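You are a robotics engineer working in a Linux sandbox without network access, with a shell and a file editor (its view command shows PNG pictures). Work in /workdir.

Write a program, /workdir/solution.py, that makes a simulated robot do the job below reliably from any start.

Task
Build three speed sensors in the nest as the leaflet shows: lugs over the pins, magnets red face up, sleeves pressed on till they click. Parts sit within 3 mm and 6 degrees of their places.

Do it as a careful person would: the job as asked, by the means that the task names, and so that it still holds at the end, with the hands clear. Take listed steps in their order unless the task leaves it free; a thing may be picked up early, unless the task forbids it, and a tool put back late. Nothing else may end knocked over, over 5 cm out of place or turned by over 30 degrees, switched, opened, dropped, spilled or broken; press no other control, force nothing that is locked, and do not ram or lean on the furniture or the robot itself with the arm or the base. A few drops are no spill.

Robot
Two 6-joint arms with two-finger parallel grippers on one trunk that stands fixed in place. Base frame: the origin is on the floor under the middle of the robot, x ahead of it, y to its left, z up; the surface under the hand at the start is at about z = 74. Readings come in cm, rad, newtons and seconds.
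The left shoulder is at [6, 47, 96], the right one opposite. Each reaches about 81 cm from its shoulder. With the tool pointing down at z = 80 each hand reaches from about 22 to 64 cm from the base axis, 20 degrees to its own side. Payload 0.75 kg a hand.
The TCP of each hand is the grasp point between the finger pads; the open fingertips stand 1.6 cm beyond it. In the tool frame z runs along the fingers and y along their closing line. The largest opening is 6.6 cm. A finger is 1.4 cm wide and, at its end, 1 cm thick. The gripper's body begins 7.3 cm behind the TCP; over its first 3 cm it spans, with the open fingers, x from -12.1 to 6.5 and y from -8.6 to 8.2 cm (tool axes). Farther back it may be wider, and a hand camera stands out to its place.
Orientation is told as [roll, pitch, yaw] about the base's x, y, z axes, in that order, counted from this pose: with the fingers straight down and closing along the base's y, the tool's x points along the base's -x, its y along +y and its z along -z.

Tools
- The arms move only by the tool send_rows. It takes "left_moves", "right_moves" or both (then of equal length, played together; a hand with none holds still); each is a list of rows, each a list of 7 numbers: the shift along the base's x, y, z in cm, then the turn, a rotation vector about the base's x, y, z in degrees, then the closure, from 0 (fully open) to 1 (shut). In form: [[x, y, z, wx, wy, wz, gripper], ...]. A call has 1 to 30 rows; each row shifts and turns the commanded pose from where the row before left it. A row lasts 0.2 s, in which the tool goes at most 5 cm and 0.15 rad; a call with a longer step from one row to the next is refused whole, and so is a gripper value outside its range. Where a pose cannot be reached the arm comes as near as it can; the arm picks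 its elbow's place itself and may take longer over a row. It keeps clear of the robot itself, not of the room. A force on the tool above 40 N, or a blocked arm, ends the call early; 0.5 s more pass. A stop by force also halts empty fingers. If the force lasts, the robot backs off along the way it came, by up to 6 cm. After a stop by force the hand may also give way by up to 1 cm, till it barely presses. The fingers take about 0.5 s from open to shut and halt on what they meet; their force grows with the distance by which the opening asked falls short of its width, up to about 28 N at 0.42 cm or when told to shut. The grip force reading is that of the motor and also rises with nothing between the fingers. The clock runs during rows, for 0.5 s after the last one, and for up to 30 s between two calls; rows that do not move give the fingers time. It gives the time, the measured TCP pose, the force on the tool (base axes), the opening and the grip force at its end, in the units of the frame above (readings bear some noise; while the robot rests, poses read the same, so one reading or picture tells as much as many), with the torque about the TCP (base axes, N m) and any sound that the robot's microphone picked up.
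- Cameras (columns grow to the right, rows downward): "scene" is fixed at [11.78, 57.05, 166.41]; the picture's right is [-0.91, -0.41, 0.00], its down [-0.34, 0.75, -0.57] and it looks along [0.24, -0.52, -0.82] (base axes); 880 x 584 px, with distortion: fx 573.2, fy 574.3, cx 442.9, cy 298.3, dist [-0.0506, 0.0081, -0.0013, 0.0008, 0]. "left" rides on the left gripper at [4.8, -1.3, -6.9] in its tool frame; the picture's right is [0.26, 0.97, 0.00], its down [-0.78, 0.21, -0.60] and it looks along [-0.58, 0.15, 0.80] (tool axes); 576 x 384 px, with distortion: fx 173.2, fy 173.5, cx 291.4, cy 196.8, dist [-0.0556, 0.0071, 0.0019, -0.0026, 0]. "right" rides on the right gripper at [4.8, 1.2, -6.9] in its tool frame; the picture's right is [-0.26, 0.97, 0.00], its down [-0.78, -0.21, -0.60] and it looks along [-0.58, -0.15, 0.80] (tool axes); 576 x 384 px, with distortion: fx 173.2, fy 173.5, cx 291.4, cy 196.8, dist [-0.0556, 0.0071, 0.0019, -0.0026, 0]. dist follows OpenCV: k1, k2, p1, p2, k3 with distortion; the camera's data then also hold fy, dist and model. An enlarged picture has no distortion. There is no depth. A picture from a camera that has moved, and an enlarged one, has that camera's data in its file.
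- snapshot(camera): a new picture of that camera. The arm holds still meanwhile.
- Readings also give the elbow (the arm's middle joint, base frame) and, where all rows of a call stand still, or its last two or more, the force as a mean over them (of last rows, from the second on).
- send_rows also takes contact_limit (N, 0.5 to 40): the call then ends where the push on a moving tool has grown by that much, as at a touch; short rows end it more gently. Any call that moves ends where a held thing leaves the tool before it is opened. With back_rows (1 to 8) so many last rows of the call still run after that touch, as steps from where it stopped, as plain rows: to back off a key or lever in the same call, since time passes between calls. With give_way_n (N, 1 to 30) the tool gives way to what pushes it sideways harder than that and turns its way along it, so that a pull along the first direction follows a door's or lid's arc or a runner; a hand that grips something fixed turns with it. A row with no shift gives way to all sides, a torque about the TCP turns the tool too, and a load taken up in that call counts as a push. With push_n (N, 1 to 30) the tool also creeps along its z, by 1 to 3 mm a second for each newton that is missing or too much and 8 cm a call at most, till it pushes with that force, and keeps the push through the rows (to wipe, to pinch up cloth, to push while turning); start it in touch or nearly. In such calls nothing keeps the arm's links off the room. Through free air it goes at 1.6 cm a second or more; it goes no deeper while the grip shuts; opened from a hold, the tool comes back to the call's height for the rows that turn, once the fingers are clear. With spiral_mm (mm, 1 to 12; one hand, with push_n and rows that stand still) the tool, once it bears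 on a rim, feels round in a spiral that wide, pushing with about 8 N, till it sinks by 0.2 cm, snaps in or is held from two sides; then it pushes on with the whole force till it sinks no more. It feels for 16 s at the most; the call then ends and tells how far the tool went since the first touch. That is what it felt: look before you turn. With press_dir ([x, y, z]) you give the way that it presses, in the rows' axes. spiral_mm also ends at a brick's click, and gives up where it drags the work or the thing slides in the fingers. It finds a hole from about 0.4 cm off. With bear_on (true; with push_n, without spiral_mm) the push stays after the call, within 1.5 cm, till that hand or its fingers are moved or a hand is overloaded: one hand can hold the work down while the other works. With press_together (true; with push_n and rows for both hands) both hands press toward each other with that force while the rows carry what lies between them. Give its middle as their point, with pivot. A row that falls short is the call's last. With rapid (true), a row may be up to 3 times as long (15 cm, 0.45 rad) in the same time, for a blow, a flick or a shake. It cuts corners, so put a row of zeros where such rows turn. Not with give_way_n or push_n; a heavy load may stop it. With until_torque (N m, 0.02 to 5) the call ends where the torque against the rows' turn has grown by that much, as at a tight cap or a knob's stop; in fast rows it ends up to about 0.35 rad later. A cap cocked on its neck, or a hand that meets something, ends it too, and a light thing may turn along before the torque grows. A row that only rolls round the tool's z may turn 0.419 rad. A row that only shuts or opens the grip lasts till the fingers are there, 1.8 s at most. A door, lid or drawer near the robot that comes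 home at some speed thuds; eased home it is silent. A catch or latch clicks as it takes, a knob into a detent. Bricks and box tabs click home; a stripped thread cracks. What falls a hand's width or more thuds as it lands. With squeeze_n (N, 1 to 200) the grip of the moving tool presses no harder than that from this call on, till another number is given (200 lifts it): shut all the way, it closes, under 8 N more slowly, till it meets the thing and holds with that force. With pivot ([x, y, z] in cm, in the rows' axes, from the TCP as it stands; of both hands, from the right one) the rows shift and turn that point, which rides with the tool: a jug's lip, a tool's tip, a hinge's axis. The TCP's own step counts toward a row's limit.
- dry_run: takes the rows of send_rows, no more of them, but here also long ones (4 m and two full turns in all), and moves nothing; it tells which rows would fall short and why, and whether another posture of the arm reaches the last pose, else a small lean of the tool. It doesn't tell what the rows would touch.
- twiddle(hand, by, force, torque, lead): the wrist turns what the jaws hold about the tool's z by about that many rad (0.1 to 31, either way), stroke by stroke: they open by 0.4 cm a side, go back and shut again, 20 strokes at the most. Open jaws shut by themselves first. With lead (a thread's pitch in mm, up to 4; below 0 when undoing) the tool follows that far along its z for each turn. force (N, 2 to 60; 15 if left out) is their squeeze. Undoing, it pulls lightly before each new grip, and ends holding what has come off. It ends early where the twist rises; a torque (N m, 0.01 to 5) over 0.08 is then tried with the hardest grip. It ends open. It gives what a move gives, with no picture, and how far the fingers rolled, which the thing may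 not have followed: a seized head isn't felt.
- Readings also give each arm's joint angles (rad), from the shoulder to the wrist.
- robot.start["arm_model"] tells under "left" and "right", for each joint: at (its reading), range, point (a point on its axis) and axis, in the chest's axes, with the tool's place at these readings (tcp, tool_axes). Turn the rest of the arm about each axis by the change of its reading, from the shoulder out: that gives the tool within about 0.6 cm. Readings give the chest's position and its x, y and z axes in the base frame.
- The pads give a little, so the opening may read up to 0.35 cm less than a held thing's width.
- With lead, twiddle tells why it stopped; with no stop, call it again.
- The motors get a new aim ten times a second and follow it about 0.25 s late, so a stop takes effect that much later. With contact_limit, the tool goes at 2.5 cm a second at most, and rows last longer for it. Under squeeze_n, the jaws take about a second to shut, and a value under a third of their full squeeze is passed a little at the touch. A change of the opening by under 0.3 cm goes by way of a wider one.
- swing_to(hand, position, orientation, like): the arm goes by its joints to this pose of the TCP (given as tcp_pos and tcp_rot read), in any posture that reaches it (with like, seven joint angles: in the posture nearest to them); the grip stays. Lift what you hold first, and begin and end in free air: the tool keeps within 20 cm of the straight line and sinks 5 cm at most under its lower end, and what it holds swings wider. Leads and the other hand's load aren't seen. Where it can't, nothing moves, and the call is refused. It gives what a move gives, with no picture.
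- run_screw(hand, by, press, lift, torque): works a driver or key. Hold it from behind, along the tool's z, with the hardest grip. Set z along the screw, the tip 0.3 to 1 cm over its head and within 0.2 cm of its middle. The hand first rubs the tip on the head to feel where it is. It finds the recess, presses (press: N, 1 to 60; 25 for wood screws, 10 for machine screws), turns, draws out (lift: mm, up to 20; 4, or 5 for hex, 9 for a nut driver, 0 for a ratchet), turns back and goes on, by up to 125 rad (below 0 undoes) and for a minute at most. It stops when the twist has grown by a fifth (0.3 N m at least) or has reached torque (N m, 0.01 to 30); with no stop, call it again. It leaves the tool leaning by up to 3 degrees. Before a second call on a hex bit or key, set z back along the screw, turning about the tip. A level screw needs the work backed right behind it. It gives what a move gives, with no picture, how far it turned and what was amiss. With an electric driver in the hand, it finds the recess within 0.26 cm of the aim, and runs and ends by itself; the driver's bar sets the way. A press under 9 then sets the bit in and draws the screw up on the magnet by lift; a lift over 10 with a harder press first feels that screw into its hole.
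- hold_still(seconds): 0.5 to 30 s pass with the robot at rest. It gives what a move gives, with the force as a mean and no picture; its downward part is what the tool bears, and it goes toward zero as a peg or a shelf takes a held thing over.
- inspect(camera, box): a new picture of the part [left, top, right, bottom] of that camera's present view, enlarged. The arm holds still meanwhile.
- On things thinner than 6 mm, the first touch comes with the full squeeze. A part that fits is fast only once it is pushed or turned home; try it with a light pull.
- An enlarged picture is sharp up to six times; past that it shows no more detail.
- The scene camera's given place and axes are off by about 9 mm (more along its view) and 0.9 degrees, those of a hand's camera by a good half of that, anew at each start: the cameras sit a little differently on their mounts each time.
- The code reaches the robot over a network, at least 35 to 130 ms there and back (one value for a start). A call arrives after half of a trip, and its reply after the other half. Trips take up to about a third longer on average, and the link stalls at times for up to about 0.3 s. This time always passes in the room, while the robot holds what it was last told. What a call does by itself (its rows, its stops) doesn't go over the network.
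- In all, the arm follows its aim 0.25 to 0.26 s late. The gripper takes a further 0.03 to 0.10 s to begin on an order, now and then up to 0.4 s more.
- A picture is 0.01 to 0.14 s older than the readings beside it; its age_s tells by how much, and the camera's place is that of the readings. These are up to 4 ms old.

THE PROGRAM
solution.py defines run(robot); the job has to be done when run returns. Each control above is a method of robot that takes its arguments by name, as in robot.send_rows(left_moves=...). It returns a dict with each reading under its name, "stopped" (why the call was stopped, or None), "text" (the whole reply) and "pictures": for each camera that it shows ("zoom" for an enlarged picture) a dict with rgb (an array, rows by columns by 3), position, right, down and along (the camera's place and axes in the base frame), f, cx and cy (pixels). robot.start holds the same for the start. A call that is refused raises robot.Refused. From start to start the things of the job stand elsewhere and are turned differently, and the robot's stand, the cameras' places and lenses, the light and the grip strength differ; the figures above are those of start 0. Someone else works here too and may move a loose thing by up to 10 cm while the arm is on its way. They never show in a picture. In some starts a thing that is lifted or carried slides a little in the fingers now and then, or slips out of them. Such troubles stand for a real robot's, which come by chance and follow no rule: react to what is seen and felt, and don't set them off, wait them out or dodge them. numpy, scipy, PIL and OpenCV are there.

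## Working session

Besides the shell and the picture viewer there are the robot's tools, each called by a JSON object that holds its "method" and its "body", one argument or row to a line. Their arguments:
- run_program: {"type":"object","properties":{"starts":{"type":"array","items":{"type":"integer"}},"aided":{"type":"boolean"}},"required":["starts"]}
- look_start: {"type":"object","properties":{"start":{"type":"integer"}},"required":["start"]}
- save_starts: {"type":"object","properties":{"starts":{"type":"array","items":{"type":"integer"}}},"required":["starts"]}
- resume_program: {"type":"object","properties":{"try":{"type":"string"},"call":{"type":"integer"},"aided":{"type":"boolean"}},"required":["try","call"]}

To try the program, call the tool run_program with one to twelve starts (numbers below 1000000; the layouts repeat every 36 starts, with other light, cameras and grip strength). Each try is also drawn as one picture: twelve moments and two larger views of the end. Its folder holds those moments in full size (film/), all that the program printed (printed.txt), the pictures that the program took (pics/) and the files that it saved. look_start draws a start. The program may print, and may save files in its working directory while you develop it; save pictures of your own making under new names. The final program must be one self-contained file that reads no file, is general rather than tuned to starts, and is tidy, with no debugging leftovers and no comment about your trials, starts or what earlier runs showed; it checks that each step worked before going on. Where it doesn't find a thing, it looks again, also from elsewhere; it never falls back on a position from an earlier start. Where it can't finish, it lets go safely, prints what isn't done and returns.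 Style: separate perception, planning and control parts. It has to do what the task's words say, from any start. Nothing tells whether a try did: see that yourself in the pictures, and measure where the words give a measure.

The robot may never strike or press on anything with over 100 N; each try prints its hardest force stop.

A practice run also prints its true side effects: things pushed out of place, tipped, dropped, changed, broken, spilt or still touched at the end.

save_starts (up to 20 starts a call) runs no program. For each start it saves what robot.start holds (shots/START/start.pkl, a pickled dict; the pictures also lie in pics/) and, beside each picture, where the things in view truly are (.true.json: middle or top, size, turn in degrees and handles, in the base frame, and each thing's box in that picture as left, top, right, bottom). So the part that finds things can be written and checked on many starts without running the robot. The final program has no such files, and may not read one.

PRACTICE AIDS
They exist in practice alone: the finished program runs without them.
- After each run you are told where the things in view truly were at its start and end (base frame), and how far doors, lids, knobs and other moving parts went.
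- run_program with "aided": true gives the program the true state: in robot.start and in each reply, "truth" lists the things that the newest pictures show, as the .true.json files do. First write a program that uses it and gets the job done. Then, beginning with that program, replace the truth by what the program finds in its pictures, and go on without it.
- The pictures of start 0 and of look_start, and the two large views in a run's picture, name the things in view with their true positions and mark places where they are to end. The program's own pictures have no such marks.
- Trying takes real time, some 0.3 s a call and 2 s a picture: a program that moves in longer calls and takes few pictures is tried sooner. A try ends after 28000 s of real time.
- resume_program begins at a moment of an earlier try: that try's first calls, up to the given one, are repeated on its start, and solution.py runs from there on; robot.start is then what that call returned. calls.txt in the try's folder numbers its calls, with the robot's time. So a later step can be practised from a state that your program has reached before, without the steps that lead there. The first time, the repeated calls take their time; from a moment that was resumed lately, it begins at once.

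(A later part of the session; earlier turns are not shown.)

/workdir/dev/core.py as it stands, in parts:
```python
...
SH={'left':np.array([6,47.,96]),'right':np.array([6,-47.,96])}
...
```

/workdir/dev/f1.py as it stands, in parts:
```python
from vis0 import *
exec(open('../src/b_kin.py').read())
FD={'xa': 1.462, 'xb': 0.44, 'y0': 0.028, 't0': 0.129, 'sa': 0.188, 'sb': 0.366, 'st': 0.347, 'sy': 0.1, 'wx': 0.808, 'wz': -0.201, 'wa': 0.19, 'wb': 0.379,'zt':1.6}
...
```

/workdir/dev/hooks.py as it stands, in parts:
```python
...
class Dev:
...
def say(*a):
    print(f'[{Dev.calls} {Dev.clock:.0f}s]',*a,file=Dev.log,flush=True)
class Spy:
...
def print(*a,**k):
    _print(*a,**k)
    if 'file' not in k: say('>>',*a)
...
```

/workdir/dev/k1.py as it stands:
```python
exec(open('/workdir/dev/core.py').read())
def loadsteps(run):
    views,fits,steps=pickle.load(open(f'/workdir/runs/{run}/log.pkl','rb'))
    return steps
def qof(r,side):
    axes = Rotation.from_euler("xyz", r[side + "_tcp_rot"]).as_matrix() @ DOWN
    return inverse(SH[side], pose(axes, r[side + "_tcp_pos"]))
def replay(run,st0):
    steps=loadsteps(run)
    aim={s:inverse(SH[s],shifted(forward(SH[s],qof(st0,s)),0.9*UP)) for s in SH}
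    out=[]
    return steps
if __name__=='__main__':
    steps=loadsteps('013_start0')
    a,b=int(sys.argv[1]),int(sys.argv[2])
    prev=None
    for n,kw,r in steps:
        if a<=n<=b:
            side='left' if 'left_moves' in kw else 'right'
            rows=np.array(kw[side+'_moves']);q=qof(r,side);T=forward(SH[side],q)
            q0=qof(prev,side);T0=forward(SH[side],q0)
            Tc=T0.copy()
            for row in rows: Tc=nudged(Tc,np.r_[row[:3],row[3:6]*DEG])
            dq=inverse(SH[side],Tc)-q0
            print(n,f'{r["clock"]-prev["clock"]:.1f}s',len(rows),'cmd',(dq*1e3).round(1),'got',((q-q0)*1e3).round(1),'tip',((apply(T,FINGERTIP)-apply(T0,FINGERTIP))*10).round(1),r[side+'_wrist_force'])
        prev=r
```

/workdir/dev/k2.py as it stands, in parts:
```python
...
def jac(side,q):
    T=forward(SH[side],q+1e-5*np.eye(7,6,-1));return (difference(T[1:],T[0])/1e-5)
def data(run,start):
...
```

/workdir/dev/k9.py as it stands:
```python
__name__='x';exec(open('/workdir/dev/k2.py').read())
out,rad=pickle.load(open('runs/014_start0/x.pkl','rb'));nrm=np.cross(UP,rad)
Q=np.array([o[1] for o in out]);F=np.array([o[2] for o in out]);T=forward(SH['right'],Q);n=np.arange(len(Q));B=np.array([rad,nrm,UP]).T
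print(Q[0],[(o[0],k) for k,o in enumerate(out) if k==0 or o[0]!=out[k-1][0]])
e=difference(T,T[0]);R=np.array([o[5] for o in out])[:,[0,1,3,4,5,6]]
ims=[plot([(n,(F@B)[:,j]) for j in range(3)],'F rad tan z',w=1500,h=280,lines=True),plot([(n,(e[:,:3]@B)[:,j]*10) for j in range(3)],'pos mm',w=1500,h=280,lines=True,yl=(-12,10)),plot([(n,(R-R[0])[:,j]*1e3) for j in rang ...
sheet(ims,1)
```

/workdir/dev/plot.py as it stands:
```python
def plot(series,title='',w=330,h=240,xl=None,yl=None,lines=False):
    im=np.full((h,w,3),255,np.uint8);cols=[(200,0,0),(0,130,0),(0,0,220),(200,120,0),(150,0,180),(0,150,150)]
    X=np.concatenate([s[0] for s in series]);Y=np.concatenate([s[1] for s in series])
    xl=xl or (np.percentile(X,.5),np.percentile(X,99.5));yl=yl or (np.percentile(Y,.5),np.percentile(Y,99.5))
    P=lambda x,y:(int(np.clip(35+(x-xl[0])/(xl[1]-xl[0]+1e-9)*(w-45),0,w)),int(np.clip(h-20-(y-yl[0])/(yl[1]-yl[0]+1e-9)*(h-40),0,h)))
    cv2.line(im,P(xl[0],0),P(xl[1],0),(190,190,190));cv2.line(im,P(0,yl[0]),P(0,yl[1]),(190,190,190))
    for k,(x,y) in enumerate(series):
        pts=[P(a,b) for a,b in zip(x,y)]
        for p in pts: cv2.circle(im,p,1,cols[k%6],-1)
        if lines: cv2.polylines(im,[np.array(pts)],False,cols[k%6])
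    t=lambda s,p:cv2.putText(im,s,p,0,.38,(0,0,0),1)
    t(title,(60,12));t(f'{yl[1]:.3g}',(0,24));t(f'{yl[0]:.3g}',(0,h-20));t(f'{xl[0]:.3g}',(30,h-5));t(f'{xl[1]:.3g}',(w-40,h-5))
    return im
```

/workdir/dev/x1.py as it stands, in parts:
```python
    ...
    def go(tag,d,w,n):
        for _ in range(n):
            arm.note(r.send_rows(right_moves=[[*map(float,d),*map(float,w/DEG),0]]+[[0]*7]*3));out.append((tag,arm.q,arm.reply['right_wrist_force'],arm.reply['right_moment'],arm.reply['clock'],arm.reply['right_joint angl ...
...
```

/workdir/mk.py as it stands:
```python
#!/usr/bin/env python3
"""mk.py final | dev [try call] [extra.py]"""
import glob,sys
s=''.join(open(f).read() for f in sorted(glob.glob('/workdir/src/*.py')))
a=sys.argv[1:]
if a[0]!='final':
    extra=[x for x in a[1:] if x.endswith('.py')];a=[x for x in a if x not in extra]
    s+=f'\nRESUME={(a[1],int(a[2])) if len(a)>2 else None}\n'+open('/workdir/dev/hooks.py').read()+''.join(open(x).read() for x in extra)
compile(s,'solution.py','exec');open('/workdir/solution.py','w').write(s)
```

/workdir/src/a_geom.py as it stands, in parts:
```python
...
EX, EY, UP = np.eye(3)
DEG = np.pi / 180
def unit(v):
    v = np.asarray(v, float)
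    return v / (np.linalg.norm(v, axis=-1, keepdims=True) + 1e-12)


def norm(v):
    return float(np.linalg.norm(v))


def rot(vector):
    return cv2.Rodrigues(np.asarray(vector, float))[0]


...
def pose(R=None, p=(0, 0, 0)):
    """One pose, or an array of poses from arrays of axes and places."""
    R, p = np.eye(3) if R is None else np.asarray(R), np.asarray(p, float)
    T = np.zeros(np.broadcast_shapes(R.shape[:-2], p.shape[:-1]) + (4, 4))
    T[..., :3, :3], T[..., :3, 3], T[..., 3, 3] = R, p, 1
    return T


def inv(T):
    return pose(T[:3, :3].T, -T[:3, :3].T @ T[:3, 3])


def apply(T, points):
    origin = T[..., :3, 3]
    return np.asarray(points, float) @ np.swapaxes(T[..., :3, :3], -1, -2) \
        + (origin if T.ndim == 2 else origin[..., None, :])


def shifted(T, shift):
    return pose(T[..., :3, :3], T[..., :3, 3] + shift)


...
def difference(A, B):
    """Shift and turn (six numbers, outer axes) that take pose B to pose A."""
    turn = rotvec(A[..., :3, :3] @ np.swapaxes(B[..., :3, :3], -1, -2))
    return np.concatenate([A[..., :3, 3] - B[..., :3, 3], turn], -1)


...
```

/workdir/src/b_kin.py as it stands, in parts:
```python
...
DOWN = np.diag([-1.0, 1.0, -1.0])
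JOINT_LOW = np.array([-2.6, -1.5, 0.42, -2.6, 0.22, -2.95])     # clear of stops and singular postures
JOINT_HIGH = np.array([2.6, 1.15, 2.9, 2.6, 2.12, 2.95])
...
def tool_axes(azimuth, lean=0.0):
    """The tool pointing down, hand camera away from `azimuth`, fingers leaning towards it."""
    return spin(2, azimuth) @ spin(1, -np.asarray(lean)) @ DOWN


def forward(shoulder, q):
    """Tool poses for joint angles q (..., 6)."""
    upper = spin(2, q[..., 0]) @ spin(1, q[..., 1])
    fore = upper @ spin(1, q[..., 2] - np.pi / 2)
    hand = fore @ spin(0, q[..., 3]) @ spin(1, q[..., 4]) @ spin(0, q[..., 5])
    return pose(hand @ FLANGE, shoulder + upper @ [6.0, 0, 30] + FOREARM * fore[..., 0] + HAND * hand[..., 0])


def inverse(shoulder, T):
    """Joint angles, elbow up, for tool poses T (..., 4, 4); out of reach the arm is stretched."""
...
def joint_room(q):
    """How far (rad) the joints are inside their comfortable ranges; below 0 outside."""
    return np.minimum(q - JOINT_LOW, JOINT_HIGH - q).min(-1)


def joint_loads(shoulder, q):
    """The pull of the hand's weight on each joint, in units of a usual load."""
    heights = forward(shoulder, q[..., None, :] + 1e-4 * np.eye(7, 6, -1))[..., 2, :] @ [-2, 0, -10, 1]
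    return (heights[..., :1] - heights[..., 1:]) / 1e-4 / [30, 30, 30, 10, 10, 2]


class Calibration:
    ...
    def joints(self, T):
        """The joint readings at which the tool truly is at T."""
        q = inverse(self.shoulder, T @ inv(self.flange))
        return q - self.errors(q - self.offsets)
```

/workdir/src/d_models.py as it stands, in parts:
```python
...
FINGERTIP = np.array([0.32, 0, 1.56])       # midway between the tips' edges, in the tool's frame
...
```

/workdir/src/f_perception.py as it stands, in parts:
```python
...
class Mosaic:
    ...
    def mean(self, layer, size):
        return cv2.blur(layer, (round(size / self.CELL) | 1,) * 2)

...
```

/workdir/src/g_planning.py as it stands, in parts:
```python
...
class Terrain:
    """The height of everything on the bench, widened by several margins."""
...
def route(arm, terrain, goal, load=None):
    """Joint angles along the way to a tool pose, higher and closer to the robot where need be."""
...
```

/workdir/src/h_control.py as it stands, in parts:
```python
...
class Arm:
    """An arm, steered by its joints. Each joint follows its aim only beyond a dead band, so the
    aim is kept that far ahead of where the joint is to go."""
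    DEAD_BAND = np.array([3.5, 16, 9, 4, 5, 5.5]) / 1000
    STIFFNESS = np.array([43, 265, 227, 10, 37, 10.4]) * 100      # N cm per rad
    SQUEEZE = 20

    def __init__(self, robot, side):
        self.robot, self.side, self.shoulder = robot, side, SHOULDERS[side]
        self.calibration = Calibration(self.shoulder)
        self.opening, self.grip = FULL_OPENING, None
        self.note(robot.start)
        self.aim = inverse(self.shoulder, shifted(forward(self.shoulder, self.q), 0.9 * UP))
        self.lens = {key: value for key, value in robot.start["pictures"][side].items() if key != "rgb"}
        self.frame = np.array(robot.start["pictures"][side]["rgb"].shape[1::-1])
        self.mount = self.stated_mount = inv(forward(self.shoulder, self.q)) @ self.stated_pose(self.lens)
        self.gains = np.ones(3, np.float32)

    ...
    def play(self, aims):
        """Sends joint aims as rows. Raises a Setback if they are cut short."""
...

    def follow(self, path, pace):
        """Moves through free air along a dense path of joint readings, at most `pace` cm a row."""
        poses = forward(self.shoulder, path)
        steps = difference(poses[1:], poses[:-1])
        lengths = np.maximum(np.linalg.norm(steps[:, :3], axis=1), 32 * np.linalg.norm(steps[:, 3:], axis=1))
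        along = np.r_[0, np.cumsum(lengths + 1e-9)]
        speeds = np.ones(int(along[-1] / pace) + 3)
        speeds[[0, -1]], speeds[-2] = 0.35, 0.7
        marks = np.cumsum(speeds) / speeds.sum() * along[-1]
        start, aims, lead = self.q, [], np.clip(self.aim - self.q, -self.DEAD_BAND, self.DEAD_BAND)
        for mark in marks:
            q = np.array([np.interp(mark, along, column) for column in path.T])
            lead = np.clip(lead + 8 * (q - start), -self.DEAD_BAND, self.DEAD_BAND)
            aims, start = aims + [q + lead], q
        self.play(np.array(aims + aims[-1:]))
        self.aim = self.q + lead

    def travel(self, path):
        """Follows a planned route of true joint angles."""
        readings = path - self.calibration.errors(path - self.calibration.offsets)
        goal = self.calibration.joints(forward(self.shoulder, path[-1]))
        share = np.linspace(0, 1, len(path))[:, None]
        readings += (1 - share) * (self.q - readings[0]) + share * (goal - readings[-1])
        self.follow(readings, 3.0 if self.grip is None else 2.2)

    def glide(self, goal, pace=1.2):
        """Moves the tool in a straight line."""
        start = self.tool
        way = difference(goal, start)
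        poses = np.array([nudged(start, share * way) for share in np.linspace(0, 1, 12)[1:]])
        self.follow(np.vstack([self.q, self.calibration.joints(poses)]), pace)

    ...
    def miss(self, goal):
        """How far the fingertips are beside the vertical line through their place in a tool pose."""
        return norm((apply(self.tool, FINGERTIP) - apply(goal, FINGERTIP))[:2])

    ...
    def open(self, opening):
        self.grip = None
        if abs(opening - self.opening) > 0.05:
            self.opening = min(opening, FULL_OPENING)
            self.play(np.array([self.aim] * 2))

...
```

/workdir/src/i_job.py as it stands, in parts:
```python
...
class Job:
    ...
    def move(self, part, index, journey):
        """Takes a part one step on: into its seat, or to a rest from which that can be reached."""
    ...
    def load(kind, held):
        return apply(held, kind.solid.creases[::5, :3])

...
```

```bash
cd /workdir; export OMP_NUM_THREADS=1; cat > dev/k11.py <<'EOF'
exec(open('/workdir/dev/k9.py').read())
J=jac('right',Q[15]).T;Ji=np.linalg.inv(J)
print('per call rot',Ji@np.r_[0,0,0,nrm*2],'rad',Ji@np.r_[rad*20,0,0,0],'down',Ji@np.r_[-UP*100,0,0,0])
for k in list(range(13,62))+list(range(118,150))+list(range(255,303)): print(k,out[k][0],((R[k]-R[k-1])*1e3).round().astype(int)[[1,2,4]],(F[k]@B).round(0)[[0,2]],(np.array(out[k][3])@nrm).round(2),((e[k]-e[k-1])[:3]@B*10).round(1)[[0,2]],((e[k]-e[0])[3:]@nrm*1e3).round())
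EOF
python3 dev/k11.py
```

```text
[ 0.88   0.891  0.811  0.017  1.454 -0.024] [('still', 0), ('rot+', 15), ('rot-', 45), ('still', 85), ('rad+', 90), ('rad-', 130), ('still', 180), ('tan+', 185), ('tan-', 215), ('down', 255), ('still', 295)]
per call rot [ 0.003  2.28  -4.348 -0.016  4.067  0.077] rad [ 0.001  1.139 -2.179 -0.002  1.04   0.02 ] down [-0.     0.741  1.943  0.006 -2.684 -0.048]
13 still [ 0  0 -2] [-6.  1.] 0.05 [-0.1 -0.2] -2.0
14 still [0 0 0] [-7.  2.] 0.04 [ 0.  -0.1] -2.0
15 rot+ [2 0 0] [-7.  1.] 0.01 [0.  0.1] -2.0
16 rot+ [0 0 0] [1. 2.] 0.02 [-0.1 -0.2] -2.0
17 rot+ [0 0 0] [1. 1.] 0.06 [-0.1 -0.2] -2.0
18 rot+ [0 0 0] [-1.  2.] 0.03 [-0.1 -0.4] 0.0
19 rot+ [0 0 0] [-0.  1.] 0.03 [-0.1 -0.2] 0.0
20 rot+ [ 1 -9 16] [-25.  -1.] -0.21 [-1.   2.2] 7.0
21 rot+ [ 0 -1  0] [-22.  -2.] -0.19 [0.2 0.1] 7.0
22 rot+ [0 0 0] [-16.  -0.] -0.1 [0.2 0.1] 7.0
23 rot+ [ 0 -2  1] [-14.   1.] -0.13 [ 0.1 -0. ] 5.0
24 rot+ [  7 -16  14] [-27.  -1.] -0.24 [0.1 1. ] 12.0
25 rot+ [ 0 -2  2] [-24.  -1.] -0.27 [0.1 0.2] 12.0
26 rot+ [2 0 0] [-20.  -2.] -0.21 [0.3 0.1] 10.0
27 rot+ [ 11 -17  17] [-26.  -1.] -0.24 [-0.6 -1.4] 23.0
28 rot+ [ 0 -2  0] [-25.  -1.] -0.26 [0.2 0.2] 21.0
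29 rot+ [ 1 -3  4] [-27.  -2.] -0.29 [-0.   0.6] 23.0
30 rot+ [ 0 -2  0] [-22.  -1.] -0.19 [0.2 0.1] 23.0
31 rot+ [0 0 0] [-20.  -1.] -0.17 [0.2 0.1] 21.0
32 rot+ [ 11 -17  14] [-28.  -2.] -0.28 [ 0.1 -0.5] 28.0
33 rot+ [ 0 -2  0] [-26.  -2.] -0.22 [0.3 0.1] 28.0
34 rot+ [0 0 0] [-22.  -2.] -0.22 [0.2 0.1] 28.0
35 rot+ [ 10 -19  21] [-29.  -2.] -0.26 [-0.6 -0.1] 39.0
36 rot+ [ 2 -2  0] [-25.  -1.] -0.22 [0.2 0.2] 37.0
37 rot+ [ 0 -2  0] [-21.  -1.] -0.2 [ 0.2 -0. ] 37.0
38 rot+ [0 0 0] [-7.  1.] -0.02 [-0.1 -0.1] 37.0
39 rot+ [ 3 -5  9] [-29.  -2.] -0.29 [-0.8 -0.2] 43.0
40 rot+ [ 0 -2  0] [-25.  -2.] -0.26 [0.3 0.2] 43.0
41 rot+ [ 2 -3  1] [-29.  -2.] -0.3 [ 0.1 -0.2] 43.0
42 rot+ [ 2 -2  0] [-25.  -2.] -0.24 [0.2 0.2] 43.0
43 rot+ [ 10 -18  14] [-29.  -2.] -0.27 [ 0.1 -1.2] 51.0
44 rot+ [0 0 0] [-20.  -1.] -0.28 [0.1 0.1] 49.0
45 rot- [ 0 -1  0] [-18.  -0.] -0.21 [ 0.1 -0. ] 49.0
46 rot- [ 2 -4  6] [-29.  -2.] -0.25 [0.1 0.5] 50.0
47 rot- [ 0 -2  0] [-26.  -2.] -0.24 [0.2 0.1] 48.0
48 rot- [ 0  2 -4] [6. 3.] 0.24 [ 0.2 -0.4] 48.0
49 rot- [0 0 0] [-2.  2.] 0.01 [-0.2 -0.1] 48.0
50 rot- [  0  19 -19] [16.  2.] 0.31 [-0.4 -5.3] 48.0
51 rot- [0 2 0] [15.  1.] 0.25 [-0.2 -0.3] 48.0
52 rot- [0 0 0] [1. 0.] -0.05 [-0.1 -0.2] 48.0
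53 rot- [0 0 0] [ 2. -0.] -0.06 [0. 0.] 48.0
54 rot- [ -2  25 -21] [24.  1.] 0.27 [-1.1 -6.2] 51.0
55 rot- [ 0  0 -2] [21. -0.] 0.27 [-0.1  0. ] 51.0
56 rot- [0 1 0] [19.  0.] 0.21 [-0.1  0. ] 51.0
57 rot- [-1  0  0] [17. -0.] 0.2 [-0.1  0. ] 51.0
58 rot- [0 2 0] [17.  0.] 0.28 [0. 0.] 51.0
59 rot- [0 0 0] [16.  0.] 0.28 [-0.1 -0. ] 51.0
60 rot- [ -2  16 -19] [26.  0.] 0.26 [ 0.2 -4. ] 47.0
61 rot- [ 0  3 -2] [27. -1.] 0.26 [-0.4 -0.7] 49.0
118 rad+ [ 0 -7  4] [-20.  -1.] -0.23 [0.9 1.4] -24.0
119 rad+ [ 0 -1  1] [-26.  -1.] -0.3 [0.2 0.9] -24.0
120 rad+ [ 2 -2  0] [-23.  -1.] -0.21 [0.2 0.2] -24.0
121 rad+ [ 0 -2  0] [-21.  -1.] -0.16 [0.2 0.1] -26.0
122 rad+ [ 0 -2  2] [-24.  -1.] -0.3 [0.1 0.1] -26.0
123 rad+ [ 3 -5  4] [-27.  -2.] -0.23 [ 0.  -0.4] -24.0
124 rad+ [ 0 -2  0] [-23.  -2.] -0.22 [0.2 0.1] -24.0
125 rad+ [ 5 -7  3] [-20.  -1.] -0.23 [ 0.7 -0.4] -24.0
126 rad+ [ 0 -1  2] [-23.  -1.] -0.26 [0.1 0.1] -24.0
127 rad+ [ 2 -2  0] [-20.  -2.] -0.27 [0.1 0.1] -24.0
128 rad+ [0 0 0] [-19.  -1.] -0.24 [0.1 0.1] -24.0
129 rad+ [ 0 -2  2] [-25.  -2.] -0.24 [-0.1  0.1] -24.0
130 rad- [ 0 -2  0] [-23.  -1.] -0.24 [0.3 0.4] -24.0
131 rad- [ 2 -1  0] [-20.  -0.] -0.21 [0.1 0.1] -24.0
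132 rad- [0 1 0] [7. 3.] 0.24 [ 0.1 -0.3] -26.0
133 rad- [0 0 0] [3. 3.] 0.11 [-0.1 -0.3] -24.0
134 rad- [ 0  0 -2] [2. 2.] 0.06 [-0.1 -0.5] -24.0
135 rad- [0 2 0] [1. 1.] 0.08 [-0.1 -0.2] -24.0
136 rad- [0 0 0] [8. 3.] 0.21 [-0.4 -0.5] -23.0
137 rad- [ 0  4 -2] [12.  4.] 0.27 [-0.  -0.8] -23.0
138 rad- [0 1 0] [13.  4.] 0.31 [-0.7 -0.6] -21.0
139 rad- [0 2 0] [11.  3.] 0.23 [-0.2 -0.4] -19.0
140 rad- [0 0 0] [9. 1.] 0.23 [-0.1 -0.3] -19.0
141 rad- [ 0  9 -5] [16.  3.] 0.26 [-1.  -2.4] -16.0
142 rad- [ 0  2 -2] [15.  3.] 0.23 [-0.2 -0.3] -14.0
143 rad- [0 0 0] [11.  2.] 0.21 [-0.1 -0.2] -14.0
144 rad- [0 1 0] [9. 1.] 0.19 [ 0.  -0.4] -14.0
145 rad- [0 2 0] [14.  2.] 0.26 [-0.1 -0.2] -14.0
146 rad- [0 0 0] [12.  2.] 0.27 [-0.1 -0.2] -12.0
147 rad- [-2 14 -9] [19.  2.] 0.29 [-1.7 -3.4] -9.0
148 rad- [0 0 0] [17.  1.] 0.25 [-0.2 -0.2] -7.0
149 rad- [0 2 0] [16.  0.] 0.25 [-0.1 -0.1] -7.0
255 down [0 0 0] [2. 0.] 0.24 [-0.1  0. ] -16.0
256 down [ 0  0 -3] [5. 2.] 0.27 [ 0.7 -0.1] -18.0
257 down [0 0 0] [5. 2.] 0.23 [-0.1 -0.2] -18.0
258 down [ 0  1 -5] [11.  2.] 0.27 [ 0.7 -0.2] -21.0
259 down [1 0 0] [5. 2.] 0.3 [-0.2 -0.3] -21.0
260 down [ 0  2 -4] [6. 3.] 0.24 [ 0.4 -0.4] -23.0
261 down [0 0 0] [4. 3.] 0.26 [-0.4 -0.3] -23.0
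262 down [ 0  7 -7] [11.  3.] 0.29 [-0.1 -1.8] -23.0
263 down [0 0 0] [9. 2.] 0.25 [-0.2 -0.4] -23.0
264 down [ 0  2 -2] [3. 3.] 0.29 [ 0.1 -0.5] -23.0
265 down [ 0  0 -1] [-2.  2.] 0.15 [ 0.4 -0.2] -25.0
266 down [ 0  3 -7] [11.  4.] 0.29 [-0. -1.] -26.0
267 down [0 0 0] [-5.  2.] 0.15 [-0.1 -0.3] -26.0
268 down [2 0 0] [-5.  2.] 0.22 [ 0.1 -0.2] -26.0
269 down [ 0  2 -6] [1. 4.] 0.18 [ 0.7 -0.4] -30.0
270 down [ 0  0 -1] [2. 4.] 0.31 [ 0.1 -0.4] -30.0
271 down [0 0 0] [0. 4.] 0.26 [ 0.1 -0.5] -30.0
272 down [ 2  2 -4] [1. 4.] 0.28 [ 0.4 -0.5] -32.0
273 down [ 0  0 -2] [2. 4.] 0.24 [ 0.  -0.7] -32.0
274 down [ 0  2 -3] [3. 4.] 0.25 [ 0.2 -0.4] -35.0
275 down [ 0  3 -4] [-2.  4.] 0.17 [-0.2 -1.5] -33.0
276 down [2 2 0] [0. 4.] 0.23 [-0.2 -0.7] -33.0
277 down [ 0  3 -5] [6. 4.] 0.25 [-0.1 -1.4] -33.0
278 down [ 1  4 -3] [6. 4.] 0.25 [-0.1 -1.1] -33.0
279 down [ 0  2 -2] [6. 4.] 0.28 [-0.5 -1.1] -31.0
280 down [ 2  1 -4] [-1.  4.] 0.25 [-0.1 -1.5] -31.0
281 down [ 0  0 -1] [1. 3.] 0.27 [ 0.1 -0.5] -31.0
282 down [ 2  2 -4] [1. 4.] 0.25 [ 0.3 -1. ] -33.0
283 down [ 3  0 -2] [-2.  3.] 0.18 [-0.4 -2. ] -32.0
284 down [ 0  2 -1] [0. 4.] 0.24 [ 0.1 -0.4] -32.0
285 down [ 2  0 -2] [-1.  3.] 0.28 [ 0.5 -0.8] -32.0
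286 down [ 0  5 -7] [7. 4.] 0.3 [-0.4 -1.9] -33.0
287 down [2 2 0] [-4.  4.] 0.24 [-0.3 -1. ] -30.0
288 down [ 0  0 -2] [1. 3.] 0.28 [ 0.2 -0.4] -31.0
289 down [0 0 0] [-3.  2.] 0.25 [-0.1 -0.8] -30.0
290 down [5 0 0] [-10.   3.] 0.23 [-0.4 -2.4] -26.0
291 down [ 2  0 -3] [-7.  3.] 0.27 [ 0.4 -1.2] -28.0
292 down [0 0 0] [-7.  3.] 0.28 [-0.1 -0.2] -28.0
293 down [ 2  2 -7] [5. 5.] 0.28 [ 0.8 -0.8] -31.0
294 down [ 0  3 -5] [7. 4.] 0.28 [-0.3 -1.5] -31.0
295 still [0 2 0] [6. 4.] 0.24 [-0.3 -0.5] -29.0
296 still [1 0 0] [5. 2.] 0.23 [-0.2 -0.5] -29.0
297 still [0 2 0] [3. 3.] 0.23 [-0.4 -0.7] -28.0
298 still [0 0 0] [2. 2.] 0.2 [-0.1 -0.4] -28.0
299 still [0 1 0] [1. 3.] 0.18 [-0.3  0. ] -26.0
300 still [ 0  0 -2] [1. 2.] 0.17 [-0.2 -0.3] -26.0
301 still [2 0 0] [0. 3.] 0.15 [ 0.2 -0.4] -26.0
302 still [0 0 0] [0. 2.] 0.16 [-0.1 -0.3] -25.0
```

```bash
cd /workdir; export OMP_NUM_THREADS=1; sed -n '/\[459 713s\]/,$p' runs/013_start0/log.txt | cut -c1-170 | head -42; python3 dev/k1.py 464 484 | cut -c1-200
```

```text
[459 713s]   #51 held ring e0.89 c1.00 n160 moved [-0.03  0.37  0.06] [ 0.61 -0.21 -0.01]
[459 713s]   stop ('[41.8   1.98 77.4 ] tilt 0.0 yaw -31', np.True_)
[462 718s]   #52 find_station head e0.80 c0.85 n213 moved [-0.01 -0.01  0.01] [0.14 0.04 0.01]
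[463 718s]   #53 held ring e0.91 c1.00 n160 moved [-0.01  0.   -0.  ] [ 0.01  0.06 -0.  ]
[469 725s]   lined up: miss 0.017 above -0.01
[472 728s]   lowered: left 1.52 off [0.12 0.18] turn [ 0.06 -0.27  0.3 ] F [3.6, 5.6, 6.0]
[476 733s]   #54 find_station head e0.80 c0.81 n208 moved [-0.06  0.09  0.01] [0.13 0.05 0.09]
[477 733s]   #55 held ring e0.89 c1.00 n160 moved [ 0. -0.  0.] [-0.02 -0.2   0.  ]
[497 752s]   lined up: miss 0.008 above -0.85
[499 753s]   lowered: left 0.90 off [0.12 0.  ] turn [ 0.9  -0.89 -0.55] F [-8.5, -9.1, 8.3]
[503 758s]   #56 find_station head e0.24 c0.43 n206 moved [-0.76  0.31 -0.22] [ 0.08 -0.06  1.42]
[503 758s] >> ring: its station is not as it should be
[504 760s] STATE ring
[507 769s]    !! None ['heard: thud']
[514 777s]   #57 identify ring e0.90 c1.00 n372 [ 53.84 -18.56  74.31] tilt 0.3 yaw -0
[514 777s] MOVE ring [ 53.84 -18.56  74.31] tilt 0.0 yaw 0 to 1 stops 2
[514 777s]   grasp right cost 0.3 d 2.71 lean 15 az 30 q [ 0.54  0.81  1.37 -0.01  0.7   0.02]
[516 779s]   #58 confirm ring e0.91 c1.00 n182 moved [-0.03  0.02  0.01] [-0.03 -0.22 -0.01]
[516 779s]   #59 recheck other e0.00 c0.00 n0 moved [0. 0. 0.] [0. 0. 0.]
[516 779s]   grasp right cost 0.3 d 2.71 lean 15 az 30 q [ 0.54  0.81  1.37 -0.01  0.7   0.02]
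[520 785s]   #60 confirm ring e0.86 c1.00 n376 moved [0.01 0.01 0.02] [ 0.06 -0.11 -0.  ]
[527 791s]   lined up: miss 0.032 above -0.18
[531 794s]   lowered: left -0.10 off [-0.05 -0.19] turn [-0.38  0.22  0.16] F [-1.9, -1.9, 3.3]
[532 796s]   closed 2.61 17.5
[534 799s]   #61 held ring e0.75 c1.00 n175 moved [ 0.05 -0.11 -0.  ] [ 0.38 -0.72  0.  ]
[534 799s]   stop ('[41.8   1.98 77.4 ] tilt 0.0 yaw 29', np.True_)
[537 804s]   #62 find_station head e0.12 c0.34 n211 moved [-0.22 -0.51 -0.05] [ 0.01  0.01 -0.58]
[537 804s] >> ring: its station is not as it should be
[538 805s] STATE ring
[540 812s]    !! None ['heard: thud']
[547 820s]   #63 identify ring e0.88 c1.00 n373 [ 53.09 -26.78  74.3 ] tilt 0.2 yaw 0
[547 820s] MOVE ring [ 53.09 -26.78  74.3 ] tilt 0.0 yaw 0 to 1 stops 2
[547 820s]   grasp right cost 0.3 d 2.71 lean 15 az 30 q [ 0.39  0.69  1.61  0.06  0.58 -0.18]
[549 822s]   #64 confirm ring e0.87 c1.00 n182 moved [ 0.03 -0.02 -0.01] [ 0.03 -0.16 -0.  ]
[549 822s]   #65 recheck other e0.00 c0.00 n0 moved [0. 0. 0.] [0. 0. 0.]
[549 822s]   grasp right cost 0.3 d 2.71 lean 15 az 30 q [ 0.39  0.69  1.61  0.06  0.58 -0.18]
[553 828s]   #66 confirm ring e0.86 c1.00 n375 moved [-0.03  0.    0.04] [-0.03 -0.13  0.  ]
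[557 832s]   lined up: miss 0.048 above 0.10
[561 835s]   lowered: left 0.02 off [ 0.02 -0.06] turn [ 0.05  0.06 -0.62] F [-11.8, -4.2, 4.5]
[562 836s]   closed 2.64 18.3
[564 839s]   #67 held ring e0.76 c1.00 n178 moved [ 0.13 -0.08  0.06] [-2.43 -1.41  0.04]
[564 839s]   stop ('[41.8   1.98 77.4 ] tilt 0.0 yaw 16', np.True_)
464 2.4s 7 cmd [ -83.7  105.  -132.8   72.6  -20.3 -111.7] got [ -78.5   55.2 -102.8   69.2  -29.8  -98.6] tip [37.5  3.5 -5.1] [-10.8, -18.7, 0.7]
465 1.8s 6 cmd [  8.5  56.2  31.1 -29.6 -45.7  45.6] got [  2.4  54.2  20.2 -25.9 -45.9  42. ] tip [ -0.9  -3.  -35.3] [-0.2, 0.0, 3.6]
466 0.9s 1 cmd [ -7.4  11.  -25.9   9.5  -5.6 -13.3] got [ -1.5   9.7 -12.1   5.4  -3.5 -12.3] tip [ 1.   2.3 -2.3] [-11.1, -18.6, 3.8]
467 0.8s 1 cmd [ 0.6  4.  16.8 -8.2 -6.3 12.1] got [-0.9  6.2 -1.4 -2.6 -7.2  8. ] tip [ 0.9  0.5 -2.9] [0.4, 2.0, 4.6]
468 0.8s 1 cmd [  5.4 -28.9   2.9  -2.4  12.5   3.3] got [-0.9 -0.5  2.5  0.4 10.5 -0.3] tip [-0.4 -3.1 -0.7] [4.0, 8.4, -3.1]
469 0.8s 1 cmd [ 2.4 -0.9  3.2 -2.9 -9.8  4.4] got [ 1.9  0.1 -0.4  0.6 -5.3 -1.4] tip [-0.7  1.9  0.1] [7.5, 15.9, -1.7]
470 0.8s 1 cmd [ 0.5 33.7  3.3 -5.3 -8.8  8.9] got [  1.1   1.7   7.8 -13.6 -10.8  18.6] tip [ 0.9 -0.3 -2.1] [3.9, 4.5, 4.1]
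471 0.8s 1 cmd [ -0.6   6.5 -28.1  14.8  -1.4 -20.9] got [ -0.1   5.5 -11.9   7.6   0.4 -18.4] tip [ 0.1  2.6 -0.1] [-9.1, -20.7, 4.7]
472 0.9s 1 cmd [-0.5 -0.  15.9 -7.  -2.7 11.8] got [-0.1  1.3  0.2 -3.1 -0.1  5.7] tip [ 0.4 -0.4 -0.6] [3.6, 5.6, 6.0]
473 1.0s 2 cmd [ -4.4 -13.2 -19.3   1.6  13.6 -13.7] got [-1.6  0.   0.5  5.2  1.1 -5.9] tip [-0.2 -0.7 -0.6] [-7.5, -13.7, -0.3]
474 2.0s 7 cmd [ -0.  -74.2 -29.3  32.7  74.5 -57.5] got [  0.1 -36.1 -37.9  32.7  79.2 -58.6] tip [-1.7  0.1 29.2] [-1.2, -2.1, -7.6]
475 1.9s 6 cmd [ 50.7 -53.2 122.5 -26.2 -31.6  85.5] got [ 45.2 -53.7 100.5 -24.2 -24.6  72.6] tip [-26.2  -0.4   1.9] [10.6, 20.4, -4.7]
478 2.1s 6 cmd [ -50.4   63.2 -102.7   26.2   28.2  -67.2] got [-42.9  17.9 -85.   22.2  25.4 -59. ] tip [25.5  1.2 14.4] [-10.7, -18.5, -0.4]
479 1.9s 6 cmd [ -0.7  52.3  41.7 -29.6 -71.4  49.8] got [ -1.3  51.5  23.  -22.  -63.2  43.5] tip [  1.1  -0.9 -34.7] [3.0, 4.4, 4.4]
480 0.8s 1 cmd [  0.6   7.1 -18.6  -0.2  -1.7 -13.3] got [  0.3   5.3   3.   -7.7 -10.2   2.6] tip [ 0.8  0.3 -3.2] [-6.1, -10.7, 3.4]
481 0.8s 1 cmd [ 0.4  6.6 -3.   5.3  3.6 -1.4] got [-0.5  2.6  0.3  1.8 -3.6 -1.1] tip [-0.1  0.2 -1.7] [-4.8, -9.1, 3.1]
482 0.8s 1 cmd [ 6.1  4.8 -3.1  3.   5.6  0.2] got [ 1.9  7.2 -2.1  5.9  8.9 -8.4] tip [-2.5 -1.4 -4.3] [-9.2, -18.9, 2.3]
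483 0.8s 1 cmd [ -5.9   1.4  -0.8 -11.6 -18.6  17.9] got [  1.5   2.3  -0.5  -9.1 -10.5  16. ] tip [ 1.1  2.1 -0.2] [-7.8, -14.4, 3.4]
484 0.8s 1 cmd [ -2.5 -32.1  -1.5   6.8   8.9  -9.6] got [-3.  -0.7  0.2  4.8 -3.6 -6.2] tip [ 0.9 -0.  -0. ] [-3.1, -3.5, -3.8]
```

View /workdir/runs/013_start0/film.png

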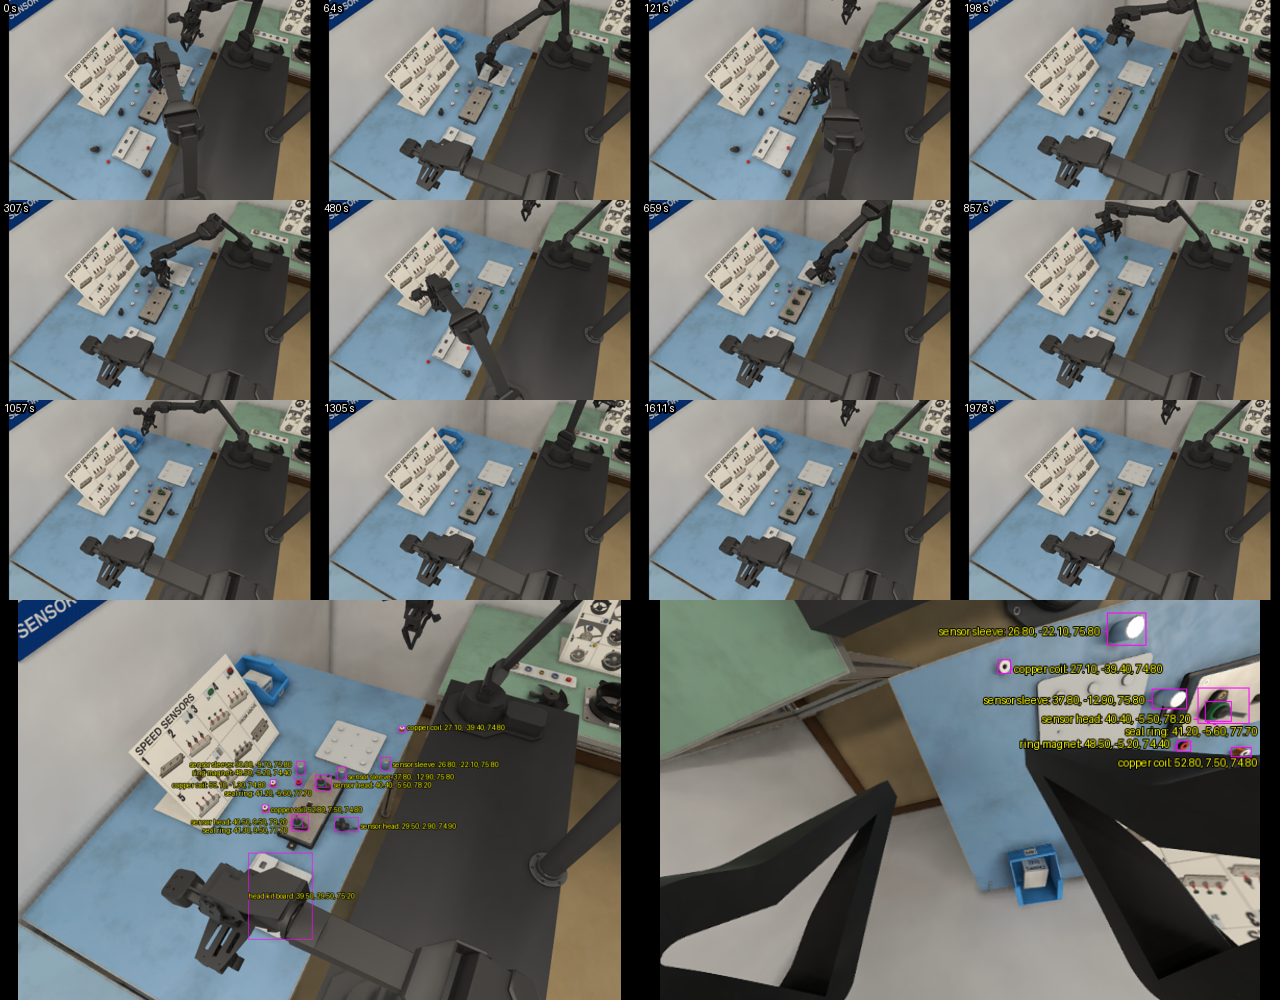

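```bash
cd /workdir; export OMP_NUM_THREADS=1; cat > dev/k12.py <<'EOF'
__name__='x';exec(open('/workdir/dev/k2.py').read())
D=data('013_start0',0);st=pickle.load(open(f'/workdir/shots/0/start.pkl','rb'))
for s,nmax in(('left',1300),('right',820)):
    d=[x for x in D[s] if x['n']<nmax and len(x['A'])>5]
    C=forward(SH[s],np.array([x['A'][-1] for x in d]));Q=np.array([x['q'] for x in d]);S=np.array([np.clip((x['A'][-1]-x['A'][-5])/.03,-1,1) for x in d]);V=np.array([x['A'][-1]-x['A'][-3] for x in d])
    L=joint_loads(SH[s],Q);L2=np.zeros_like(L);L2[:,1]=np.sin(Q[:,1]+.2);L2[:,2]=np.cos(Q[:,1]+Q[:,2]-np.pi/2)
    def f(p,full=True):
        A=inverse(SH[s],pose(C[:,:3,:3]@rot(p[3:6]*1e-3),C[:,:3,3]+p[:3]*.1));band,sag,sag2,c,lag=p[6:].reshape(5,6)
        r=(A-Q)*1e3-band*S+sag*L+sag2*L2-c-lag*V*10
        return np.r_[r.ravel()/3,p[:3]/10,p[3:6]/30,sag/20,sag2/20,c/1] if full else r
    p=least_squares(f,np.zeros(36),loss='soft_l1').x
    print(s,len(d),'off mm,mrad',p[:6],st[s+'_tcp_rot']);print(p[6:].reshape(5,6));print(np.median(np.abs(f(p,False)),0)*1.48,L.mean(0))
EOF
python3 dev/k12.py
```

```text
left 115 off mm,mrad [ -1.126   0.292   2.114  19.124 -15.906  -0.28 ] [0.01, 0.007, -0.002]
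[[  3.182  22.748   6.47    3.561   2.926   4.612]
 [ -0.     12.     -1.575   8.854   5.631  14.148]
 [ -0.      9.181   5.466   0.      0.     -0.   ]
 [ -0.496  -0.257  -0.344  -0.141  -0.642   0.   ]
 [ -1.879 -10.963   2.806  -2.175   4.852   0.434]]
[2.272 6.025 5.254 2.615 4.415 2.876] [0.    1.551 0.984 0.043 0.099 0.001]
right 176 off mm,mrad [  2.028  -0.434  -0.556 -15.984 -13.651   2.424] [-0.009, 0.007, 0.0]
[[ 3.552 21.949  5.997  2.642  0.37   3.383]
 [-0.     3.391 -2.339  8.531  3.617  6.124]
 [-0.    23.     6.74   0.     0.    -0.   ]
 [-3.369 -0.111 -0.126  0.287 -4.947 -0.003]
 [-1.872 -0.483  8.506  4.596 11.639  2.411]]
[ 2.11   7.893 12.822  3.241  9.63   5.111] [0.    1.728 1.018 0.006 0.184 0.01 ]
```

```bash
cd /workdir; export OMP_NUM_THREADS=1; python3 - <<'EOF'
s=open('src/h_control.py').read()
s=s.replace('''    """An arm, steered by its joints. Each joint follows its aim only beyond a dead band, so the
    aim is kept that far ahead of where the joint is to go."""
    DEAD_BAND = np.array([3.5, 16, 9, 4, 5, 5.5]) / 1000
''','''    """An arm, steered by its joints. Each joint sags below its aim and follows it only beyond a
    dead band, so the aim is kept that far ahead; what error is left is learnt from move to move."""
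    DEAD_BAND = np.array([3.3, 22, 8, 3, 4.5, 4]) / 1000
    SAG = np.array([0, 16, 3, 8.7, 4.5, 10]) / 1000
''')
s=s.replace('''        self.aim = inverse(self.shoulder, shifted(forward(self.shoulder, self.q), 0.9 * UP))
''','''        self.bias = np.zeros(6)
        self.aim = self.slack_aim(self.q)
''')
a=s.index('    def follow(');b=s.index('    def travel(')
s=s[:a]+'''    def slack_aim(self, q):
        """The aim at which the motors just hold the arm at q."""
        return q - self.SAG * joint_loads(self.shoulder, q) - self.bias

    def follow(self, path, pace, learn=0.7):
        """Moves along a dense path of joint readings, at most `pace` cm a row."""
        poses = forward(self.shoulder, path)
        steps = difference(poses[1:], poses[:-1])
        lengths = np.maximum(np.linalg.norm(steps[:, :3], axis=1), 32 * np.linalg.norm(steps[:, 3:], axis=1))
        along = np.r_[0, np.cumsum(lengths + 1e-9)]
        speeds = np.ones(int(along[-1] / pace) + 3)
        speeds[[0, -1]], speeds[-2] = 0.35, 0.7
        marks = np.cumsum(speeds) / speeds.sum() * along[-1]
        self.pull(np.array([np.interp(marks, along, column) for column in path.T]).T, learn)

    def pull(self, stops, learn):
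        """Pulls the joints through some readings, one a row; learns a share of the last one's miss."""
        start, aims, lead = self.q, [], self.aim - self.slack_aim(self.q)
        for q in stops:
            lead = np.clip(lead + 8 * (q - start), -self.DEAD_BAND, self.DEAD_BAND)
            aims, start = aims + [self.slack_aim(q) + lead], q
        self.play(np.array(aims + aims[-1:]))
        self.bias = self.bias + learn * np.clip(self.q - stops[-1], -0.04, 0.04)

'''+s[b:]
open('src/h_control.py','w').write(s)
s=open('src/b_kin.py').read()
s=s.replace("[-2.6, -1.5, 0.42,","[-2.6, -1.5, 0.55,")
open('src/b_kin.py','w').write(s)
EOF
cat > dev/x2.py <<'EOF'

def run(robot):
    Dev.log=open('log.txt','w');r=Spy(robot);arm=Arm(r,'right');out=[];rng=np.random.default_rng(1);ter=Terrain([])
    other=Arm(r,'left');other.travel(route(other,ter,pose(tool_axes(0.),[31,47,102])))
    def err(goal):
        rad=unit((goal[:3,3]-arm.shoulder)*[1,1,0]);B=np.array([rad,np.cross(UP,rad),UP]).T
        return np.r_[(apply(arm.tool,FINGERTIP)-apply(goal,FINGERTIP))@B*10,difference(arm.tool,goal)[3:]@B/DEG]
    def swoop(goal,margin,learn):
        q=arm.calibration.joints(goal);d=q-arm.calibration.joints(shifted(goal,UP))
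        back=np.where(d<0,-1,1)*np.maximum(np.abs(d),margin)
        arm.pull(np.array([(arm.q+q-back)/2,q-back,q-back,q-.6*back,q-.25*back,q]),learn)
    n=0
    while n<14:
        p=np.array([rng.uniform(38,46),rng.uniform(-12,8),87]) if n%3 else np.array([rng.uniform(25,52),rng.uniform(-40,-15),87])
        goal=pose(tool_axes(rng.uniform(-3.1,3.1) if n%2 else rng.uniform(0,1.5),rng.uniform(-10,30)*DEG),p);q=inverse(arm.shoulder,goal)
        if joint_room(q)<0.05 or joint_room(inverse(arm.shoulder,shifted(goal,7*UP)))<0: continue
        n+=1;say('posture',q)
        arm.travel(route(arm,ter,shifted(goal,5*UP)));say(' arrive',err(shifted(goal,5*UP)))
        arm.glide(shifted(goal,2*UP));say(' glide',err(shifted(goal,2*UP)))
        for k in range(5):
            swoop(goal,.008,.7);e=err(goal);say(' swoop',e);out.append(('B',n,k,e))
        for k in range(1,4):
            g=shifted(goal,-.3*k*UP);arm.play(np.array([arm.aim+arm.calibration.joints(g)-arm.calibration.joints(shifted(g,.3*UP))]));e=err(g);say(' down',e);out.append(('D',n,k,e))
        arm.glide(shifted(goal,5*UP));arm.glide(shifted(goal,2.4*UP))
        for k in range(8):
            g=shifted(goal,(2.1-.3*k)*UP);miss=(apply(arm.tool,FINGERTIP)-apply(g,FINGERTIP))*[1,1,0]
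            T=arm.tool;arm.play(np.array([arm.aim+arm.calibration.joints(shifted(T,-.3*UP-.6*miss))-arm.calibration.joints(T)]));e=err(g);say(' steer',e);out.append(('A',n,k,e))
        arm.glide(shifted(goal,5*UP))
    pickle.dump(out,open('x.pkl','wb'));pickle.dump((Dev.views,Dev.fits,Dev.steps),open('log.pkl','wb'))
EOF
./mk.py dev dev/x2.py
```

```text
(no output)
```

{"method": "run_program", "body": {
  "starts": [0]
}}

```text
start 0: the program ran to its end; ended at 433 s after 295 calls; force stops 0; side effects: none; picture: runs/015_start0/film.png
truly, at the start (base frame, cm): sensor head middle [56.1, 39.6, 77.2], turned 117.0 degrees; seal ring middle [57.5, -6.5, 74.4], turned -167.0 degrees; ring magnet middle [47.3, 41.6, 74.4], turned -155.0 degrees; copper coil middle [27.1, -39.4, 74.8], turned 85.0 degrees; sensor head middle [55.7, 15.2, 77.2], turned 30.0 degrees; seal ring middle [30.2, -13.0, 74.4], turned -173.0 degrees; ring magnet middle [48.5, -5.2, 74.4], turned 179.0 degrees; copper coil middle [52.8, 7.5, 74.8], turned -8.0 degrees; sensor head middle [27.9, 39.0, 77.2], turned 88.0 degrees; seal ring middle [29.7, -1.5, 74.4], turned 157.0 degrees; ring magnet middle [32.6, 27.5, 75.2], turned 139.0 degrees; copper coil middle [55.1, -1.3, 74.8], turned -89.0 degrees; sensor sleeve middle [26.8, -22.1, 75.8], turned 98.0 degrees; sensor sleeve middle [37.8, -12.9, 75.8], turned -88.0 degrees; sensor sleeve middle [50.0, -9.7, 75.8], turned -36.0 degrees; coil kit board middle [39.5, -25.5, 74.6], turned -90.0 degrees
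truly, at the end (base frame, cm): sensor head middle [56.1, 39.6, 77.2], turned 117.0 degrees; seal ring middle [57.5, -6.5, 74.4], turned -167.0 degrees; ring magnet middle [47.3, 41.6, 74.4], turned -155.0 degrees; copper coil middle [27.1, -39.4, 74.8], turned 85.0 degrees; sensor head middle [55.7, 15.2, 77.2], turned 30.0 degrees; seal ring middle [30.2, -13.0, 74.4], turned -173.0 degrees; ring magnet middle [48.5, -5.2, 74.4], turned 179.0 degrees; copper coil middle [52.8, 7.5, 74.8], turned -8.0 degrees; sensor head middle [27.9, 39.0, 77.2], turned 88.0 degrees; seal ring middle [29.7, -1.5, 74.4], turned 157.0 degrees; ring magnet middle [32.6, 27.5, 75.2], turned 139.0 degrees; copper coil middle [55.1, -1.3, 74.8], turned -89.0 degrees; sensor sleeve middle [26.8, -22.1, 75.8], turned 98.0 degrees; sensor sleeve middle [37.8, -12.9, 75.8], turned -88.0 degrees; sensor sleeve middle [50.0, -9.7, 75.8], turned -36.0 degrees; coil kit board middle [39.5, -25.5, 74.6], turned -90.0 degrees
```

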